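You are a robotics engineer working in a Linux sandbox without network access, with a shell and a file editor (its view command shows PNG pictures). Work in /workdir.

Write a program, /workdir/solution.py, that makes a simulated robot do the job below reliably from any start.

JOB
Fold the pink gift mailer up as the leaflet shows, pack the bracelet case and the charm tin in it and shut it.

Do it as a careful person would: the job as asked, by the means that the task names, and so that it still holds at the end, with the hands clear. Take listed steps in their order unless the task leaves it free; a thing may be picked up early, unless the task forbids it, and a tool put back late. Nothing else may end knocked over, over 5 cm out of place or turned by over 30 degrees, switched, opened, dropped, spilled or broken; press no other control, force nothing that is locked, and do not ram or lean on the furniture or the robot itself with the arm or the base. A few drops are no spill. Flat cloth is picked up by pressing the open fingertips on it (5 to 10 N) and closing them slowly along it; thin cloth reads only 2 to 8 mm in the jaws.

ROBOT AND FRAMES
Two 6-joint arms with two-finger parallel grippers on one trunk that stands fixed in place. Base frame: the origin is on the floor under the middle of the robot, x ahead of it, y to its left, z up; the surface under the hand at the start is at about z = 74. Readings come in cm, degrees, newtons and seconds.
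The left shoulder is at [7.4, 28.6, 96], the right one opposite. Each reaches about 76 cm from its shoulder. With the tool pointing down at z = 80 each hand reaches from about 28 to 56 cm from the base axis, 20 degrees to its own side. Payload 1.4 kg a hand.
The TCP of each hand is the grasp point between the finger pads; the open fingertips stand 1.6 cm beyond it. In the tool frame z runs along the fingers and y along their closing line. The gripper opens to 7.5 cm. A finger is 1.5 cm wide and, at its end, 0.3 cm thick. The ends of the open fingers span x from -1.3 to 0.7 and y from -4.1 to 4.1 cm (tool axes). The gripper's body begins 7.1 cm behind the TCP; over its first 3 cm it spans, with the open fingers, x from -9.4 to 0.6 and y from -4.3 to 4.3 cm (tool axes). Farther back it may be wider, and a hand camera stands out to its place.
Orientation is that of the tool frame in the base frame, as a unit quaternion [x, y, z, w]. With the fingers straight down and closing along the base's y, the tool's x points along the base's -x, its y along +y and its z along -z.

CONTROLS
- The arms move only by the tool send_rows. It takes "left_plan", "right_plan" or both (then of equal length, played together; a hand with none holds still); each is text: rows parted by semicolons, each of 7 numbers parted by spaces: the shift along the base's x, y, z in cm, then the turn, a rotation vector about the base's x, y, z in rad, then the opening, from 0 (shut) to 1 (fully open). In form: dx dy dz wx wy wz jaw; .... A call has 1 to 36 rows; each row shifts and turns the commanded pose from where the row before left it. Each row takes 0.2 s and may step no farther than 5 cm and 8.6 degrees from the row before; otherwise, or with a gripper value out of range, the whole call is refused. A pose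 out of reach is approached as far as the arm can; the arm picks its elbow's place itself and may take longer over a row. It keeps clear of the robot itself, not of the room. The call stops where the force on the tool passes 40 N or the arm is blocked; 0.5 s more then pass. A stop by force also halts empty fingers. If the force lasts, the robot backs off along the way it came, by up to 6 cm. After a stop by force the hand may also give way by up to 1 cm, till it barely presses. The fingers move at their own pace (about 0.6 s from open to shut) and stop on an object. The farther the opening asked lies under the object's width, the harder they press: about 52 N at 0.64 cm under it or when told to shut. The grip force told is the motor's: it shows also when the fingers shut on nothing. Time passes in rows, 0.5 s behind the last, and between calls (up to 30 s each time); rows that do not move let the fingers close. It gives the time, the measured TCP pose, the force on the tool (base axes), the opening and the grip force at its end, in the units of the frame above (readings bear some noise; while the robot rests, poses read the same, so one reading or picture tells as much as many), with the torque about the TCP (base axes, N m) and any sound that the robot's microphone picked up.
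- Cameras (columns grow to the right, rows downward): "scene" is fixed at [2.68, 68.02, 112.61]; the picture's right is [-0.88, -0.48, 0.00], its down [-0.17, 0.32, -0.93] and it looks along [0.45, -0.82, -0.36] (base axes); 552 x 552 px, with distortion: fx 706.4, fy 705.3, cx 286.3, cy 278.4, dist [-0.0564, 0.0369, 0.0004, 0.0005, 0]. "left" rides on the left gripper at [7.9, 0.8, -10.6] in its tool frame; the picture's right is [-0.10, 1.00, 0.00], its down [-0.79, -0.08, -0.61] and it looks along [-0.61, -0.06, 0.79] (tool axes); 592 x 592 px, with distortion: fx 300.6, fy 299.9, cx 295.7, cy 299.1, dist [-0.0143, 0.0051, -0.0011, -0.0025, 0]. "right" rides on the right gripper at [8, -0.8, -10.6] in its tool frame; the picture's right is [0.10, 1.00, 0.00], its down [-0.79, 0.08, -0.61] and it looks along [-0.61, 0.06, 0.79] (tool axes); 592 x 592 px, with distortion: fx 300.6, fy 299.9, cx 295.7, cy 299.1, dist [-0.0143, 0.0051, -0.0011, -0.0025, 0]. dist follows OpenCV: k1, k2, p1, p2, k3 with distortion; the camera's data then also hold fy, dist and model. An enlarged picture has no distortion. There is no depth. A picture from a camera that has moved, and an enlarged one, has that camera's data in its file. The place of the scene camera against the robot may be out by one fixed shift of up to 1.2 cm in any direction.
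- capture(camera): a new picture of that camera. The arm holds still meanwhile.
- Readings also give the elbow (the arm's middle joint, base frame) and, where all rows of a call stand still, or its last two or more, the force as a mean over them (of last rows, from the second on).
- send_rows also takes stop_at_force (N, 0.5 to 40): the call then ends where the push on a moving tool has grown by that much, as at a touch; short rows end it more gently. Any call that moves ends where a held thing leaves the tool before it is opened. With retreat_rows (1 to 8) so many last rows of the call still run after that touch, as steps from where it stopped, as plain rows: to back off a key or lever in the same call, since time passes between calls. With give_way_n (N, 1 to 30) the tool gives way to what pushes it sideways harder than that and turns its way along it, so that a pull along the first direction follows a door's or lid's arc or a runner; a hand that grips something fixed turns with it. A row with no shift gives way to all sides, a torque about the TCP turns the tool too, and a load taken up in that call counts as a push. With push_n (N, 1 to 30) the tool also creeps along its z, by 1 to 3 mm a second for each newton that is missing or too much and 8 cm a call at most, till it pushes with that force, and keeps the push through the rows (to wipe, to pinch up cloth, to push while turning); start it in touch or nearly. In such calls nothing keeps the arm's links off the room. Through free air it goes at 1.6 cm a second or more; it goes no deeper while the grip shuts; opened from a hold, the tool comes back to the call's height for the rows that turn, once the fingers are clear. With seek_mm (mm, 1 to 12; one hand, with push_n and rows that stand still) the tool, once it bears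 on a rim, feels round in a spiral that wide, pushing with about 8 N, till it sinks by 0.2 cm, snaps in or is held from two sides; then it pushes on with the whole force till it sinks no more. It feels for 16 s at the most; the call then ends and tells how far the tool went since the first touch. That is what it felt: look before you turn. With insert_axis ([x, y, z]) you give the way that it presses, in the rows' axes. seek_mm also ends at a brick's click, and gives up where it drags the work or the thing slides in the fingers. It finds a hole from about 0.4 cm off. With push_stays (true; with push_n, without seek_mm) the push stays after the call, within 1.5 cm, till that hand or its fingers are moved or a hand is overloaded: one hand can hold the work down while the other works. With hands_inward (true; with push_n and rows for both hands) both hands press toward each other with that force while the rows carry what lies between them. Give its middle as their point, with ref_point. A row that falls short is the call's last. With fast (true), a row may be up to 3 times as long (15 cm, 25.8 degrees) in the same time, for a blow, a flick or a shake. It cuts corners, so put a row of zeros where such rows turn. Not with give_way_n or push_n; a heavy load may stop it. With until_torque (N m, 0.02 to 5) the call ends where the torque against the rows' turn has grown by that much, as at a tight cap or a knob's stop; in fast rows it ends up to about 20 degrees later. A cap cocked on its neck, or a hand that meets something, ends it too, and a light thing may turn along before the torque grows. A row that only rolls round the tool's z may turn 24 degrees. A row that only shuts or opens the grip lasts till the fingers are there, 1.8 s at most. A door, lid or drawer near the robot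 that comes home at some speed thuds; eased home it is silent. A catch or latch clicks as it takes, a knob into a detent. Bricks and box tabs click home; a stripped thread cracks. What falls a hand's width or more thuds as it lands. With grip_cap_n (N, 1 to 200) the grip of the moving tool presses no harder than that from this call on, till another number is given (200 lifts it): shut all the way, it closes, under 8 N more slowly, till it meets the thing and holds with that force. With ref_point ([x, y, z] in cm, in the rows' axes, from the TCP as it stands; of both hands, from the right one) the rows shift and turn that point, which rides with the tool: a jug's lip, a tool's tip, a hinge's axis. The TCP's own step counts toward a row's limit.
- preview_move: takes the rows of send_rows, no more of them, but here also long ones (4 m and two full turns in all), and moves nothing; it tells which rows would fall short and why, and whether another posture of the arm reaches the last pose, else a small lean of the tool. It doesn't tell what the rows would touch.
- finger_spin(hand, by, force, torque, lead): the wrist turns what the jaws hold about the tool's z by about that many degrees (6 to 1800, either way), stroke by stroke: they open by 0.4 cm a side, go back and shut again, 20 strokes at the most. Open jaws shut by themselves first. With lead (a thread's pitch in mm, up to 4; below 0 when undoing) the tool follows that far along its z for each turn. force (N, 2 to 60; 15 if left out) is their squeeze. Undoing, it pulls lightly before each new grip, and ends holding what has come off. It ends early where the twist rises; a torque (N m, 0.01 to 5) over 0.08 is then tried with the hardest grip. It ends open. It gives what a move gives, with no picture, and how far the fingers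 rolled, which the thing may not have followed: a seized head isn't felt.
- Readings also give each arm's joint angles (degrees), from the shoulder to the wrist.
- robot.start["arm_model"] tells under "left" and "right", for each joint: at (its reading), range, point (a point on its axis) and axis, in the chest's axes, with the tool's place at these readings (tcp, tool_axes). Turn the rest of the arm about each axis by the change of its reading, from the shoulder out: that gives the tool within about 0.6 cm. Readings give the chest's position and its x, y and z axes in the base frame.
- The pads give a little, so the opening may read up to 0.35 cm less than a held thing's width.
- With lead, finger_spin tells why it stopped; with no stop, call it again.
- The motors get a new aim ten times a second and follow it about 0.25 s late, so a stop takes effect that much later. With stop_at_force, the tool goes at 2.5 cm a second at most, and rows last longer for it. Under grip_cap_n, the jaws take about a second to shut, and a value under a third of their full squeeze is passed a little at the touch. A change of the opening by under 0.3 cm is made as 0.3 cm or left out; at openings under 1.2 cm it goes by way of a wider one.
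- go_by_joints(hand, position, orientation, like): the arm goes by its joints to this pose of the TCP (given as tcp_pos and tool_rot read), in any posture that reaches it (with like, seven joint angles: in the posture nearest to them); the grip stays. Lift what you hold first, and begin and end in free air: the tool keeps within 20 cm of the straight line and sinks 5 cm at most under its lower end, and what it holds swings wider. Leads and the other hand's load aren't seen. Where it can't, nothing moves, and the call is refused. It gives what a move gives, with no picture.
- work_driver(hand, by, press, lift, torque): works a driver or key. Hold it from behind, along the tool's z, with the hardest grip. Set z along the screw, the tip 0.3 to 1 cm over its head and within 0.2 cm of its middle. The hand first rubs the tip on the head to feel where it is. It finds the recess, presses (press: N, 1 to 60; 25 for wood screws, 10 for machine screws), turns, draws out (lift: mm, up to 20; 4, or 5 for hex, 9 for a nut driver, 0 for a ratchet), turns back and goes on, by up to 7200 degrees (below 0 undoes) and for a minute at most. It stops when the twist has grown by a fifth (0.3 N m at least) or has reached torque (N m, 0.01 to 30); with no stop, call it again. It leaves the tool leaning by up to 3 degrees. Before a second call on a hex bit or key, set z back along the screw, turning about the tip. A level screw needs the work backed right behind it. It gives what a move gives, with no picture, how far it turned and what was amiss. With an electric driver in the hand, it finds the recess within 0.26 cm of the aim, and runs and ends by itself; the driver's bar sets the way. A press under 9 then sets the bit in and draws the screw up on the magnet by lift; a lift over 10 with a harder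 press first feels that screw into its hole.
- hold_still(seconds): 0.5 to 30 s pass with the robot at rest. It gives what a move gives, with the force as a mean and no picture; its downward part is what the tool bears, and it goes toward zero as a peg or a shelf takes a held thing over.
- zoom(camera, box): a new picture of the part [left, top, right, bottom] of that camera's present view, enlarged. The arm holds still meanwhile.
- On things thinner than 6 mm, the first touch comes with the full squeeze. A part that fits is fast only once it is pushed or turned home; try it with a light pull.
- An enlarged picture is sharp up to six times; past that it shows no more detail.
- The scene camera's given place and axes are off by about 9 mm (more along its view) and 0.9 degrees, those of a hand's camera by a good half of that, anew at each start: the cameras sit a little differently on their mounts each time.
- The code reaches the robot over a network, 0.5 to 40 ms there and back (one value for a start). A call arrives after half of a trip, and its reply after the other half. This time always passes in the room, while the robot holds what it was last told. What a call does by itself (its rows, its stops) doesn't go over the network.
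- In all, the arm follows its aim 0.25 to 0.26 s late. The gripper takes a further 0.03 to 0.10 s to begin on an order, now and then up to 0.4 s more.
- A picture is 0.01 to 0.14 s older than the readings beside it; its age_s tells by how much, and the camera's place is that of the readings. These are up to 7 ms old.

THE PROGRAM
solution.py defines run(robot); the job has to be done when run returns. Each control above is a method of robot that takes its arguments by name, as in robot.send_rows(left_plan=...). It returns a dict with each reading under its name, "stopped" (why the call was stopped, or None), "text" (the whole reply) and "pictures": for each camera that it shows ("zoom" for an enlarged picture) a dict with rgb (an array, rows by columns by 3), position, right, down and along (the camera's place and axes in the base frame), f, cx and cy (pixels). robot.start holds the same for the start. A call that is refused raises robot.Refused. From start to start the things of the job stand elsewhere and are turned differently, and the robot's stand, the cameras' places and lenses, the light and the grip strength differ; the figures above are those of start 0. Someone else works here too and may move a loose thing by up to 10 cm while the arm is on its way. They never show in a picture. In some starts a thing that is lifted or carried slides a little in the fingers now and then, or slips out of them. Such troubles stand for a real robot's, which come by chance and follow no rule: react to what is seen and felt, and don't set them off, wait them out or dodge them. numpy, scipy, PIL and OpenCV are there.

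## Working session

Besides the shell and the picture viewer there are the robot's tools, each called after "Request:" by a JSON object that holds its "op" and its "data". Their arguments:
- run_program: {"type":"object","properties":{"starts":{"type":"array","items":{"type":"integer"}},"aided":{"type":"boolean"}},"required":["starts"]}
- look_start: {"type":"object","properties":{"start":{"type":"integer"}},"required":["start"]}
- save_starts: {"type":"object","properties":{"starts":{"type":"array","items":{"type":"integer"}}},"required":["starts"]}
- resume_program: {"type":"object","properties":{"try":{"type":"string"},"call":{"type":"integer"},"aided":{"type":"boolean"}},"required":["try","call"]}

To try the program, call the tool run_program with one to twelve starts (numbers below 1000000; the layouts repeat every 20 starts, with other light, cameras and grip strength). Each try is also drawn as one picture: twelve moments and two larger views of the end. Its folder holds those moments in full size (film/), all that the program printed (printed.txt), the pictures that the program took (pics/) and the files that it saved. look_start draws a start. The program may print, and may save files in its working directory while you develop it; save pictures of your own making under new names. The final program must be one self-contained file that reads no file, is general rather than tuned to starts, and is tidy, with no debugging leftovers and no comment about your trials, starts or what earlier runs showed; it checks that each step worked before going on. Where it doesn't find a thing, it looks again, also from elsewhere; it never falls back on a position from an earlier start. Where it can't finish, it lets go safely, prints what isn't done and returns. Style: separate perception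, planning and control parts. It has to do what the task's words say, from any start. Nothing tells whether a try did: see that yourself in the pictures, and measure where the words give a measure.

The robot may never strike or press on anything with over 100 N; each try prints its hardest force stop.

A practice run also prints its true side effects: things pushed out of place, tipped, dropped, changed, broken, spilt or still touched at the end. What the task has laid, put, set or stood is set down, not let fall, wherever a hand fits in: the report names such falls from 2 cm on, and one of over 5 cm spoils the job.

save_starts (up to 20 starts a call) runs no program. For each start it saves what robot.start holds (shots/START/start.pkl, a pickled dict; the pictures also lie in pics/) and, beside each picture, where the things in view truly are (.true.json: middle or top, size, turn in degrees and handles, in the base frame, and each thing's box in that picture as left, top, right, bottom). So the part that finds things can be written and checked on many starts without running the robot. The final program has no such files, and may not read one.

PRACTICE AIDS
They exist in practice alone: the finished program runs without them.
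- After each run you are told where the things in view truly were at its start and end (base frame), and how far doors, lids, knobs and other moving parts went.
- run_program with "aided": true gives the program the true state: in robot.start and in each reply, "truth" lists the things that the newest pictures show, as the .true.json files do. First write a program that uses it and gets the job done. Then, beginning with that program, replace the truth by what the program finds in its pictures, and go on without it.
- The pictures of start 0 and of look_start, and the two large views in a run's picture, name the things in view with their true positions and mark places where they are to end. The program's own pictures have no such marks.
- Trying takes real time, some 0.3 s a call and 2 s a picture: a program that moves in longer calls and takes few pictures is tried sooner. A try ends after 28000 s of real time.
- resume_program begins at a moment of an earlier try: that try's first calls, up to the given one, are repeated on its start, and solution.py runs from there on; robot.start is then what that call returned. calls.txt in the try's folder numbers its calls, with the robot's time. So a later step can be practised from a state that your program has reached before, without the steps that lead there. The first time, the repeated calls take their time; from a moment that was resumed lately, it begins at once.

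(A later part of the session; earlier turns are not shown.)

```bash
cd /workdir; for s in 34:107:139 1:175:256 1:714:742; do IFS=: read a b c <<< $s; awk "/STEP #$b /{f=1} /(STEP|LOOK) #$c /{f=0} f" runs/058_start$a/log.txt | grep -v "picture_from\|park\|rise\|come_over\|back_off" | cut -c1-150; echo; done
```

```text
STEP #107 fold the far side  t=176 [36.7  5.4 -1.4]
  #110 lift_edge:262  r2.0/1.9 l[7.7 4. 1.9] lag[0. 0. 0.2] F[-8. 4. 2.] | 
  #111 lift_edge:263  r2.0/1.6 l[7.7 4. 1.4] lag[-0. -0. 0.3] F[-0. -1. 2.] | 
  #112 lift_edge:263  r2.0/1.7 l[7.8 4. 1.1] lag[0.1 -0. 0.3] F[-1. 1. 2.] | 
  #113 lift_edge:263  r2.0/1.7 l[7.8 4. 0.8] lag[0. 0. 0.3] F[-1. 0. 2.] | 
  #114 lift_edge:263  r2.0/1.8 l[7.8 4. 0.5] lag[0. -0. 0.3] F[-1. 2. 2.] | 
  #115 lift_edge:263  r2.0/1.8 l[7.8 4. 0.4] lag[0. -0. 0.5] F[-5. 3. 5.] | 
  #116 lift_edge:263  r2.0/1.8 l[7.7 4. 0.3] lag[0. 0. 0.7] F[-2. 1. 10.] | 
  #117 lift_edge:263  r2.0/1.7 l[7.7 4. 0.1] lag[-0. -0. -0.9] F[4. -2. 22.] | 
  #118 lift_edge:263  r2.0/1.6 l[7.6 4. 0. ] lag[-0.1 0. -0.7] F[-1. 1. 26.] | 
  #119 squeeze:256  l[7.3 4.1 0. ] lag[-0.4 0.1 -0.7] F[1. -1. 26.] w5.61 g0 | 
  #120 squeeze:256  l[7.3 4.2 0. ] lag[-0.4 0.2 -0.7] F[0. -1. 26.] w5.71 g3 | 
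  #121 squeeze:256  l[7.6 4.2 -0.1] lag[-0.1 0.2 -0.7] F[2. -3. 27.] w6.44 g9 | 
  #122 squeeze:256  l[7.8 4.1 0. ] lag[0.1 0.1 -0.6] F[-2. -0. 27.] w6.44 g10 | 
  #123 lift_edge:277  r1.4/-0.2 l[7.5 4.1 -0.1] lag[-0.2 0.1 -0.6] F[2. -1. 26.] w6.44 g9 | fS=3
  #124 lift_edge:277  r4.9/3.3 l[7.4 4.1 -0.1] lag[-0.4 0.1 -0.6] F[2. -0. 27.] w6.44 g8 | fS=7
  #125 lift_edge:277  r8.5/7.0 l[7.4 4.1 -0.1] lag[-0.4 0.1 -0.6] F[-1. 0. 28.] w6.40 g15 | fS=11
  #126 lift_edge:277  r12.1/10.3 l[7.2 4.1 -0.1] lag[-0.5 0.1 -0.6] F[0. 0. 29.] w6.37 g14 | fS=16
  #127 lift_edge:277  r15.7/13.6 l[7.2 4.2 -0.2] lag[-0.6 0.2 -0.7] F[3. -1. 27.] w6.34 g12 | fS=20
  #128 lift_edge:277  r19.3/17.2 l[7.1 4.2 -0.2] lag[-0.6 0.2 -0.7] F[1. -0. 28.] w6.30 g10 | fS=24
  #129 lift_edge:277  r22.9/20.4 l[7. 4.2 -0.4] lag[-0.7 0.2 -0.9] F[1. 1. 28.] w6.27 g8 | fS=28
  STOP 130 stopped in row 1 (left hand): the force on the tool passed its limit at 40 N (the readings [0.7, -0.8, 5.2] [-0.2, -0.2, 1.2]
  #130 lift_edge:277  r26.6/26.6 l[10.8 4.1 1.5] lag[0. 0. 0.] F[1. -1. 5.] w5.38 g0 | fS=10
TROUBLE #130 a move was cut short: stopped in row 1 (left hand): the force on the tool passed its limit at 40 N (the readin checked:151 > fold_side:76

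STEP #175 lift the inner wall  t=237 [40.7 10.3 10. ]
  #177 lift_edge:262  r2.0/2.6 l[-0. 13.1 1.8] lag[-0. 0.2 0.1] F[-1. 1. 3.] | 
  #178 lift_edge:263  r2.0/2.7 l[0. 13.1 1.2] lag[0. 0.2 0.1] F[-1. 0. 4.] | 
  #179 lift_edge:263  r2.0/2.6 l[0.1 13. 1. ] lag[0.1 0.2 0.2] F[-0. 1. 3.] | 
  #180 lift_edge:263  r2.0/2.6 l[0.1 13.1 0.8] lag[0.1 0.2 0.3] F[-0. 0. 4.] | 
  #181 lift_edge:263  r2.0/2.6 l[-0. 13.1 0.5] lag[-0. 0.3 0.3] F[0. -0. 3.] | 
  #182 lift_edge:263  r2.0/2.6 l[-0. 13.1 0.3] lag[-0. 0.2 0.4] F[-2. 1. 7.] | 
  #183 lift_edge:263  r2.0/2.5 l[-0.4 13.1 0.2] lag[-0.4 0.3 0.6] F[-2. 3. 13.] | 
  #184 lift_edge:263  r2.0/2.7 l[-0.3 13.2 0.1] lag[-0.3 0.4 -0.5] F[1. -0. 16.] | 
  #185 lift_edge:263  r2.0/2.7 l[-0.4 13.2 0. ] lag[-0.4 0.4 -0.2] F[1. 1. 25.] | 
  #186 lift_edge:263  r2.0/2.7 l[-0.4 13.2 -0. ] lag[-0.4 0.4 -0.2] F[-1. 3. 29.] | 
  #187 squeeze:256  l[-0.4 12.8 -0. ] lag[-0.4 0. -0.1] F[-1. 2. 27.] w5.50 g0 | 
  #188 squeeze:256  l[-0.8 13.1 0. ] lag[-0.8 0.3 -0.1] F[-1. 0. 27.] w5.84 g15 | 
  #189 squeeze:256  l[-1. 13. 0.] lag[-1. 0.2 -0. ] F[-1. 1. 28.] w5.84 g13 box 40.0 9.5 74.2 y10 t0 | 
  #190 squeeze:256  l[-1. 13. 0.] lag[-1. 0.2 -0. ] F[-1. 1. 29.] w5.85 g13 | I=1
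  #191 squeeze:256  l[-1. 13.4 -0. ] lag[-1. 0.5 -0.1] F[-0. 0. 30.] w5.85 g10 box 40.0 9.7 74.2 y10 t0 | 
  #192 squeeze:256  l[-1. 13.7 -0.1] lag[-1. 0.9 -0.2] F[-0. 0. 30.] w5.85 g12 box 40.0 10.2 74.2 y10 t0 | 
  STOP 193 stopped in row 7 (left hand): the force on the tool passed its limit at 40 N (the readings [4.1, 1.6, 8.7] [0.2, 0.9, -0.5]
  #193 squeeze:256  l[-0.9 17.6 0.1] lag[-0. 0. -0.] F[0. 1. 31.] w5.86 g3 box 39.9 10.8 74.2 y9 t0 | 
TROUBLE #193 a move was cut short: stopped in row 7 (left hand): the force on the tool passed its limit at 40 N (the readin checked:151 > lift_inner:6
LOOK #202 left ok pose[40.6 10.9  9.7] err[0.7 0.6 0.7] I=1(+0.6)
STEP #202 lift the inner wall  t=289 [40.6 10.9  9.7]
  #204 lift_edge:262  r2.0/1.7 l[-0.1 12.6 1.9] lag[-0.1 -0.3 0.2] F[-0. -1. 3.] | 
  #205 lift_edge:263  r2.0/1.7 l[-0.2 12.6 1.2] lag[-0.2 -0.3 0.1] F[-1. -0. 2.] | 
  #206 lift_edge:263  r2.0/1.7 l[-0.1 12.5 1. ] lag[-0.1 -0.3 0.2] F[-1. 0. 2.] | 
  #207 lift_edge:263  r2.0/1.7 l[-0. 12.7 0.6] lag[-0. -0.2 0.1] F[-2. 1. 3.] | 
  #208 lift_edge:263  r2.0/1.7 l[-0. 12.7 0.4] lag[-0. -0.1 0.2] F[-0. -1. 3.] | 
  #209 lift_edge:263  r2.0/1.8 l[-0.1 12.7 0.2] lag[-0.1 -0.2 0.3] F[-2. 0. 8.] | 
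  #210 lift_edge:263  r2.0/1.5 l[-0.1 12.6 0.2] lag[-0.1 -0.3 0.6] F[-1. 1. 13.] | 
  #211 lift_edge:263  r2.0/1.6 l[-0. 12.8 0.1] lag[-0. -0.1 -0.6] F[-4. 0. 15.] | 
  #212 lift_edge:263  r2.0/1.7 l[-0.1 12.8 -0. ] lag[-0.1 -0.1 -0.2] F[-0. -0. 27.] | 
  #213 squeeze:256  l[-0.2 12.8 -0. ] lag[-0.2 -0. -0.2] F[1. 2. 28.] w6.68 g12 | R=1
  #214 squeeze:256  l[-0.2 12.9 -0.1] lag[-0.2 0.1 -0.2] F[-0. 0. 29.] w6.70 g8 box 39.9 10.3 74.2 y10 t0 | 
  #215 lift_edge:277  r3.5/2.7 l[-0.2 12.6 -0. ] lag[-0.2 -0.2 -0.2] F[0. 4. 28.] w6.68 g8 box 39.9 10.3 74.2 y9 t0 | R=3
  #216 lift_edge:277  r6.7/6.1 l[-0.2 12.6 -0. ] lag[-0.2 -0.2 -0.2] F[-1. 3. 29.] w6.64 g16 | R=4 I=4
  #217 lift_edge:277  r10.0/9.1 l[-0.2 12.6 -0. ] lag[-0.2 -0.2 -0.3] F[0. 2. 29.] w6.63 g15 | R=6 I=6
  #218 lift_edge:277  r13.3/12.1 l[-0.3 12.6 -0.1] lag[-0.3 -0.2 -0.3] F[1. 2. 29.] w6.60 g14 | R=8 I=8
  #219 lift_edge:277  r16.6/15.4 l[-0.1 12.5 0. ] lag[-0.1 -0.3 -0.3] F[1. 0. 28.] w6.58 g12 | R=10 I=10
  #220 lift_edge:277  r19.9/19.0 l[-0.1 12.5 0. ] lag[-0.1 -0.4 -0.3] F[-1. 2. 28.] w6.55 g9 | R=12 I=12
  #221 lift_edge:277  r23.2/21.7 l[-0.1 12.3 -0.1] lag[-0.1 -0.5 -0.4] F[2. -3. 22.] w6.02 g0 | R=1 I=-1
  #222 lift_edge:277  r26.5/24.0 l[-0. 11.8 -0.4] lag[-0. -1. -0.5] F[-1. -1. 25.] w4.42 g0 box 40.0 10.5 74.2 y10 t0 | 
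  #224 lift_edge:280  r10.0/10.7 l[0.1 12.9 3. ] lag[0.1 0. -0.3] F[0. -2. -3.] | 
LOOK #228 left ok pose[40.6 11.   9.8] err[ 0.6  0.5 -0.2] I=-1(+1.2)
STEP #228 lift the inner wall  t=339 [40.6 11.   9.8]
  #230 lift_edge:262  r2.0/1.6 l[-0.2 12.8 2.1] lag[-0.2 -0. 0.4] F[-0. 0. 2.] | 
  #231 lift_edge:263  r2.0/1.5 l[-0.1 12.8 1.4] lag[-0.1 -0. 0.3] F[-1. -0. 2.] | 
  #232 lift_edge:263  r2.0/1.5 l[-0. 12.8 1.1] lag[-0. -0.1 0.3] F[-1. 1. 2.] | 
  #233 lift_edge:263  r2.0/1.5 l[0. 12.7 0.8] lag[0. -0.1 0.3] F[-2. 1. 3.] | 
  #234 lift_edge:263  r2.0/1.5 l[0. 12.7 0.6] lag[0. -0.2 0.4] F[0. 2. 3.] | 
  #235 lift_edge:263  r2.0/1.5 l[-0.1 12.7 0.2] lag[-0.1 -0.1 0.3] F[1. -0. 4.] | 
  #236 lift_edge:263  r2.0/1.5 l[-0.1 12.7 0.1] lag[-0.1 -0.1 0.5] F[-2. 2. 12.] | 
  #237 lift_edge:263  r2.0/2.0 l[-0.1 12.8 0.1] lag[-0.1 -0.1 -0.6] F[1. 2. 20.] | 
  #238 lift_edge:263  r2.0/2.0 l[-0.1 12.8 -0. ] lag[-0.1 -0.1 -0.4] F[0. 2. 26.] | 
  #239 squeeze:256  l[-0.1 12.5 -0. ] lag[-0.1 -0.3 -0.4] F[0. 2. 28.] w5.56 g0 | 
  #240 squeeze:256  l[-0.1 12.6 0. ] lag[-0.1 -0.2 -0.3] F[2. -1. 25.] w5.58 g4 | 
  #241 squeeze:256  l[-0.3 13.1 -0. ] lag[-0.3 0.2 -0.3] F[2. -0. 26.] w6.53 g15 | 
  #242 squeeze:256  l[-0.4 13.1 -0.1] lag[-0.4 0.2 -0.3] F[2. 1. 29.] w6.51 g14 | I=1
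  #243 lift_edge:277  r1.2/1.1 l[-0.2 12.9 -0. ] lag[-0.2 0.1 -0.3] F[1. 4. 29.] w6.50 g13 | R=3 I=2
  #244 lift_edge:277  r4.5/4.5 l[-0.1 12.9 0. ] lag[-0.1 0. -0.3] F[0. 3. 27.] w6.47 g12 | R=4 I=4
  #245 lift_edge:277  r7.9/8.1 l[-0.3 12.9 -0.1] lag[-0.3 0.1 -0.3] F[1. 3. 30.] w6.47 g12 | R=6 I=6
  #246 lift_edge:277  r11.3/11.1 l[-0.2 12.9 0. ] lag[-0.2 0. -0.3] F[1. 2. 28.] w6.45 g10 | R=8 I=8
  #247 lift_edge:277  r14.7/14.4 l[-0.1 12.8 0. ] lag[-0.1 -0.1 -0.3] F[-0. 2. 26.] w6.42 g9 | R=10 I=10
  #248 lift_edge:277  r18.1/17.8 l[-0.1 12.7 0. ] lag[-0.1 -0.1 -0.3] F[-1. 2. 28.] w6.40 g8 | R=12 I=12
  #249 lift_edge:277  r21.5/21.1 l[-0.2 12.8 -0. ] lag[-0.2 -0. -0.3] F[-1. 2. 27.] w6.24 g8 | R=14 I=14
  #250 lift_edge:277  r24.9/25.0 l[-0.2 13. -0.1] lag[-0.2 0.2 -0.4] F[-1. 2. 26.] w5.71 g8 | R=12 I=18
  #252 lift_edge:280  r10.0/10.6 l[0.1 13. 3.2] lag[0.1 0.1 -0.1] F[3. -2. -3.] | R=1 I=8

STEP #714 fold the far wing  t=1144 [41.4  3.5 -0.8]
  #717 lift_edge:262  r-2.0/-1.3 r[6.2 -22. 1.9] lag[-0.3 -0. 0.2] F[-0. -0. 3.] | 
  #718 lift_edge:263  r-2.0/-1.8 r[6.5 -21.9 1.3] lag[0.1 0.1 0.2] F[0. -0. 2.] | 
  #719 lift_edge:263  r-2.0/-1.7 r[6.4 -22. 0.9] lag[-0.1 -0. 0.1] F[-0. -1. 3.] | 
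  #720 lift_edge:263  r-2.0/-1.8 r[6.4 -22. 0.7] lag[-0. 0. 0.2] F[-1. -1. 3.] | 
  #721 lift_edge:263  r-2.0/-1.8 r[6.4 -22. 0.4] lag[-0. 0. 0.2] F[-1. 1. 3.] | 
  #722 lift_edge:263  r-2.0/-1.8 r[6.3 -22. 0.1] lag[-0.1 0. 0.2] F[0. -0. 4.] | 
  #723 lift_edge:263  r-2.0/-1.7 r[6.4 -22. 0.1] lag[-0.1 -0. 0.5] F[-4. -1. 6.] | 
  #724 lift_edge:263  r-2.0/-1.7 r[6.4 -22. 0. ] lag[-0.1 -0. 0.7] F[-4. -2. 10.] | 
  #725 lift_edge:263  r-2.0/-1.3 r[6.3 -22. -0.2] lag[-0.2 0. -1. ] F[-3. 0. 23.] | 
  #726 lift_edge:263  r-2.0/-1.2 r[6.1 -21.9 -0.3] lag[-0.3 0.1 -0.8] F[-1. -1. 27.] | 
  #727 squeeze:256  r[5.6 -22. -0.3] lag[-0.8 -0. -0.9] F[2. 2. 26.] w5.60 g0 | 
  #728 squeeze:256  r[5.9 -22. -0.3] lag[-0.6 -0. -0.8] F[-1. 1. 28.] w5.69 g7 | 
  #729 squeeze:256  r[6.3 -22.1 -0.4] lag[-0.2 -0.1 -0.8] F[3. 2. 27.] w6.70 g10 | 
  #730 squeeze:256  r[6.3 -22.1 -0.4] lag[-0.2 -0.1 -0.8] F[3. 3. 28.] w6.70 g8 | 
  #731 lift_edge:277  r-0.7/0.2 r[6.1 -21.9 -0.4] lag[-0.4 0.1 -0.8] F[3. 0. 28.] w6.70 g8 | fW=3
  #732 lift_edge:277  r-3.7/-2.7 r[6.1 -22. -0.4] lag[-0.4 0. -0.8] F[3. 1. 28.] w6.66 g16 | fW=7
  #733 lift_edge:277  r-6.6/-4.9 r[6. -21.9 -0.4] lag[-0.4 0.1 -0.8] F[2. 1. 28.] w6.64 g14 | fW=11
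  #734 lift_edge:277  r-9.5/-8.0 r[6. -21.9 -0.4] lag[-0.5 0.1 -0.8] F[2. 2. 28.] w6.60 g12 | fW=15
  #735 lift_edge:277  r-12.5/-10.8 r[5.9 -21.9 -0.5] lag[-0.5 0.1 -0.9] F[2. 1. 28.] w6.57 g10 | fW=19
  #736 lift_edge:277  r-15.4/-12.7 r[5.2 -22.1 -0.7] lag[-1.2 -0.1 -1.1] F[-3. 1. 27.] w4.64 g0 | fW=4
  #737 lift_edge:280  r-10.0/-10.6 r[6.6 -22. 2.9] lag[0.2 -0. -0.4] F[1. 2. -3.] | 
```

```bash
cd /workdir; cat dev/relook.py; sed -n '/^class Estimate/,$p' src/c_perception.py
```

```text
"""Re-run saved looks offline: python3 dev/relook.py [-v] files"""
import sys; sys.path.insert(0,'/workdir/dev')
from harness import *
import harness
def relook(f):
    d=pickle.load(open(f,'rb')); e=Estimate(d['arms']); e.mean,e.cov=d['pre'][0].copy(),d['pre'][1].copy(); t=time.time()
    ok=harness._track(e,d['pictures'],d['changed']); T=d['T']; s='%s %s %.1fs'%(f.split('runs/')[-1],'ok' if ok else 'FAILED',time.time()-t); worst=0 if ok else 99
    if 'pink gift mailer' in T:
        m=T['pink gift mailer']; s+=' err%s'%(e.mean[e.POSE]-np.r_[m['centre'][:2],m['yaw']%360-180]).round(1)
        for h in HINGES:
            if h in T and h in d['fresh']:
                x=e.angles[h]-T[h]['now']; worst=max(worst,abs(x))
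                if h in d['changed'] or abs(x)>2.5: s+=' %s=%.0f(%+.1f)'%(SH[h],T[h]['now'],x)
    else: s+=' pose%s '%e.mean[e.POSE].round(1)+' '.join('%s=%.0f'%(SH[h],e.angles[h]) for h in d['changed'])
    return d,e,s,worst
if __name__=='__main__':
    v='-v' in sys.argv; ims=[]; lim=[float(a[2:]) for a in sys.argv if a.startswith('-w')]
    for f in [a for a in sys.argv[1:] if a[0]!='-']:
        d,e,s,w=relook(f)
        if not lim or w>lim[0]: print(s,flush=True)
        if v: ims+=[overlay(e,p)[:400] for p in d['pictures']]
    if v: sheet(ims,2)
class Estimate:
    """Gaussian belief over the arms' errors, the mailer's pose and its hinge angles."""

    ARM_SPREAD = np.r_[[0.5, 0.7, 1.0, 2.5, 2.5, 2.5],      # joint offsets
                       [0.0, 0.04, 0.06, 0.35, 0.35, 0.3],   # sag per N m
                       [0.9, 0.9, 0.5, 0.6, 0.6, 0.5],       # place of the shoulder
                       [0.45, 0.45, 0.45, 0.4, 0.4, 0.4]]    # place of the camera
    ARM_MEAN = np.r_[np.zeros(6), [0.0, 0.04, 0.03, 0.6, 0.8, 0.3], np.zeros(12)]
    ARM = {"left": slice(0, 24), "right": slice(24, 48)}
    POSE, ANGLES, JITTER = slice(48, 51), slice(51, 65), slice(65, 71)

    def __init__(self, arms):
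        self.arms = arms
        self.mean = np.r_[self.ARM_MEAN, self.ARM_MEAN, [40, 0, 0], np.zeros(14 + 6)]
        spread = np.r_[self.ARM_SPREAD, self.ARM_SPREAD, [5, 5, 10], np.full(14, 0.1), np.ones(6)]
        self.cov = np.diag(spread ** 2 + 1e-8)

    # ---- what the belief says

    @property
    def floor(self):
        x, y, yaw = self.mean[self.POSE]
        return frame(turn(EZ, yaw), (x, y, TABLE + CARD / 2))

    @property
    def angles(self):
        return dict(zip(HINGES, self.mean[self.ANGLES]))

    def frames(self):
        return panel_frames(self.floor, self.angles)

    def index(self, hinge):
        return self.ANGLES.start + HINGES.index(hinge)

    def spread(self, hinge):
        return np.sqrt(self.cov[self.index(hinge), self.index(hinge)])

    def sag(self, hand):
        """How far each link bends beyond its motor, degrees per N m."""
        return np.maximum(self.mean[self.ARM[hand]][6:12], 0)

    def arm_errors(self, hand, joints, errors=None):
        """The joints' offsets and the shoulder's displacement at these joint angles."""
        errors = self.mean[self.ARM[hand]] if errors is None else errors
        arm = self.arms[hand]
        return (errors[:6] + errors[6:12] * arm.gravity(joints),
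                small_frame(errors[12:15], errors[15:18], arm.points[0]))

    def correction(self, hand, joints, errors=None):
        """Takes a pose that rides on the hand from where it is read to where it is."""
        offsets, shoulder = self.arm_errors(hand, joints, errors)
        arm = self.arms[hand]
        return shoulder @ arm.chain(joints + offsets)[0] @ invert(arm.chain(joints)[0])

    def camera(self, picture, state=None):
        state = self.mean if state is None else state
        errors, jitter = state[self.ARM[picture.hand]], state[self.JITTER]
        return (self.correction(picture.hand, picture.joints, errors) @ picture.tool
                @ small_frame(jitter[:3], jitter[3:], vec(-4.3, 0, -12))
                @ self.mounted(picture, errors))

    @staticmethod
    def mounted(picture, errors):
        """The camera's pose in its tool's frame."""
        return invert(picture.tool) @ picture.pose @ small_frame(errors[18:21], errors[21:24])

    # ---- changing it

    def reset(self, index, value, spread):
        self.mean[index] = value
        self.cov[index, :] = self.cov[:, index] = 0
        self.cov[index, index] = spread ** 2

    def expect(self, hinge, angle, spread):
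        self.reset(self.index(hinge), angle, spread)

    def loosen(self, shift, yaw):
        """The mailer may have slid by about this much."""
        self.cov[self.POSE, self.POSE] += np.diag(vec(shift, shift, yaw) ** 2)

    def slacken(self, hinge, spread):
        self.cov[self.index(hinge), self.index(hinge)] += spread ** 2

    def place(self, pose, shift, yaw):
        """The mailer lies about here."""
        for index, value, spread in zip(np.r_[self.POSE], pose, (shift, shift, yaw)):
            self.reset(index, value, spread)

    def see_fingertips(self, picture):
        """Ties the camera's mount to the fingertips that it shows."""
        part = self.ARM[picture.hand]
        marks = np.array([FINGER_MARK * (1, s, 1) + (0, s * picture.opening / 2, 0) for s in (1, -1)])
        found = [find_fingertip(picture, p) for p in picture.project(self.mounted(picture, self.mean[part]), marks)]
        if any(f is None for f in found):
            return False

        def pixels(state):
            return picture.project(self.mounted(picture, state[part]), marks).ravel()

        state = self.mean.copy()
        for _ in range(4):
            slope = np.array([(pixels(state + 1e-3 * e) - pixels(state)) / 1e-3 for e in np.eye(len(state))]).T
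            miss = np.ravel(found) - pixels(state) + slope @ (state - self.mean)
            variance = slope @ self.cov @ slope.T + np.eye(4) * (0.4 * picture.focal[0] / 300) ** 2
            gain = self.cov @ slope.T @ np.linalg.inv(variance)
            state = self.mean + gain @ miss
        if miss @ np.linalg.solve(variance, miss) > 25:
            return False
        self.mean, self.cov = state, self.cov - gain @ slope @ self.cov
        return True

    def camera_slopes(self, picture):
        """How the camera shifts and turns (base axes, cm and rad) with each number of the state."""
        base = self.camera(picture)
        slopes = np.zeros((6, len(self.mean)))
        for i in np.r_[self.ARM[picture.hand], self.JITTER]:
            state = self.mean.copy()
            state[i] += 1e-3
            moved = self.camera(picture, state)
            slopes[:, i] = np.r_[moved[:3, 3] - base[:3, 3], turn_vector(moved[:3, :3] @ base[:3, :3].T)] / 1e-3
        return slopes

    def edge_slopes(self, picture, camera, camera_slopes, frames, outline):
        """How far each edge point moves along its picture normal with each number of the state."""
        points = outline.points
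        pull = np.stack([((picture.project(camera, points + 1e-3 * e) - outline.pixels) * outline.normals).sum(1) / 1e-3
                         for e in np.eye(3)], 1)
        slopes = -np.c_[pull, np.cross(points - camera[:3, 3], pull)] @ camera_slopes
        slopes[:, self.POSE] = np.c_[pull[:, :2], np.radians(np.cross(points - frames["floor"][:3, 3], pull)[:, 2])]
        for hinge in HINGES:
            pivot, axis = carry(frames[hinge], PANELS[hinge].pivot), frames[hinge][:3, :3] @ PANELS[hinge].axis
            slopes[:, self.index(hinge)] = RIDES_ON[hinge][outline.panel] * np.radians(np.cross(points - pivot, pull) @ axis)
        return slopes

    def fit_edges(self, picture, reaches, wanted=None):
        """Draws the belief onto the edges in a picture; returns how many fit, and how many should."""
        for i, spread in zip(np.r_[self.JITTER], [0.04] * 3 + [0.15] * 3):
            self.reset(i, 0.0, spread)
        prior, information = self.mean.copy(), np.linalg.inv(self.cov)
        camera_slopes = self.camera_slopes(picture)
        for reach in reaches:
            camera, frames = self.camera(picture), self.frames()
            outline = Outline(picture, camera, frames, wanted)
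            offset, good = picture.contrast.nearest(outline, reach)
            good &= outline.open | (reach <= 4)
            slopes = self.edge_slopes(picture, camera, camera_slopes, frames, outline)
            start, scale = self.mean.copy(), np.where(outline.open, max(reach / 4, 0.7), 1.2)
            for _ in range(4):
                miss = offset - slopes @ (self.mean - start)
                weight = 0.2 * good / (scale ** 2 + miss ** 2)
                self.cov = np.linalg.inv(information + slopes.T @ (slopes * weight[:, None]))
                self.mean = self.mean + self.cov @ (slopes.T @ (weight * miss) - information @ (self.mean - prior))
        clear = outline.open & (sample(picture.contrast.hidden, outline.pixels) < 0.5)
        return vec((clear & good & (np.abs(miss) < 1.5)).sum(), clear.sum())

    def views(self, pictures):
        state = self.mean.copy()
        state[self.JITTER] = 0
        return [(picture, self.camera(picture, state)) for picture in pictures]

    def fit_pose(self, pictures, wanted=None):
        """Finds the mailer by the wanted panels' edges, near where it was or else farther off."""
        mean, cov = self.mean.copy(), self.cov.copy()
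        for afresh in (False, True) if cov[self.POSE, self.POSE].max() < 90 else (True,):
            if afresh:
                x, y, yaw = mean[self.POSE]
                self.place(search_mailer(self.views(pictures), self.angles, (x, y), 24, yaw + np.arange(-45, 46, 3)), 3, 4)
            fitting, visible = sum(self.fit_edges(picture, WIDE_TO_FINE, wanted) for picture in pictures)
            if fitting > max(0.7 * visible, 30):
                return True
            self.mean, self.cov = mean.copy(), cov.copy()
        return False

    def sweep(self, views, hinge, low, high, wanted):
        """The angle of a hinge at which the wanted panels' edges show best."""
        def score(angle):
            frames, total = panel_frames(self.floor, {**self.angles, hinge: angle}), 0.0
            for picture, camera in views:
                outline = Outline(picture, camera, frames, wanted)
                clear = sample(picture.contrast.hidden, outline.pixels) < 0.5
                total += (clear * (np.minimum(picture.contrast.across(outline, 1)[1].max(1), 40) - 12)).sum()
            return total

        return max(np.arange(low, high + 1, 2.0), key=score)

    def track(self, pictures, changed):
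        """Finds the mailer and its changed hinges, each within a range; says whether the pictures bear that out."""
        def riding(hinges):
            return np.any([np.zeros(len(NAMES), bool)] + [RIDES_ON[hinge] for hinge in hinges], 0)

        unknown = [hinge for hinge in HINGES if hinge in changed]
        if not self.fit_pose(pictures, ~riding(unknown)):
            return False
        views = self.views(pictures)
        for k, hinge in enumerate(unknown):
            wanted = riding([hinge]) & ~riding(unknown[k + 1:])
            self.expect(hinge, self.sweep(views, hinge, *changed[hinge], wanted), 3)
        for picture in pictures if unknown else ():
            self.fit_edges(picture, (4, 3, 3), riding(unknown))
        return True
```

```bash
cd /workdir; python3 dev/relook.py -v runs/058_start34/look_885.pkl runs/058_start34/look_890.pkl
```

```text
058_start34/look_885.pkl FAILED 1.0s err[-0.6  0.1  0. ] R=90(-3.3) Fl=66(+0.2)
058_start34/look_890.pkl ok 0.9s err[-0.5  0.7  0.1] R=90(-3.3) B=8(-1.9) Fl=66(+0.8)
```

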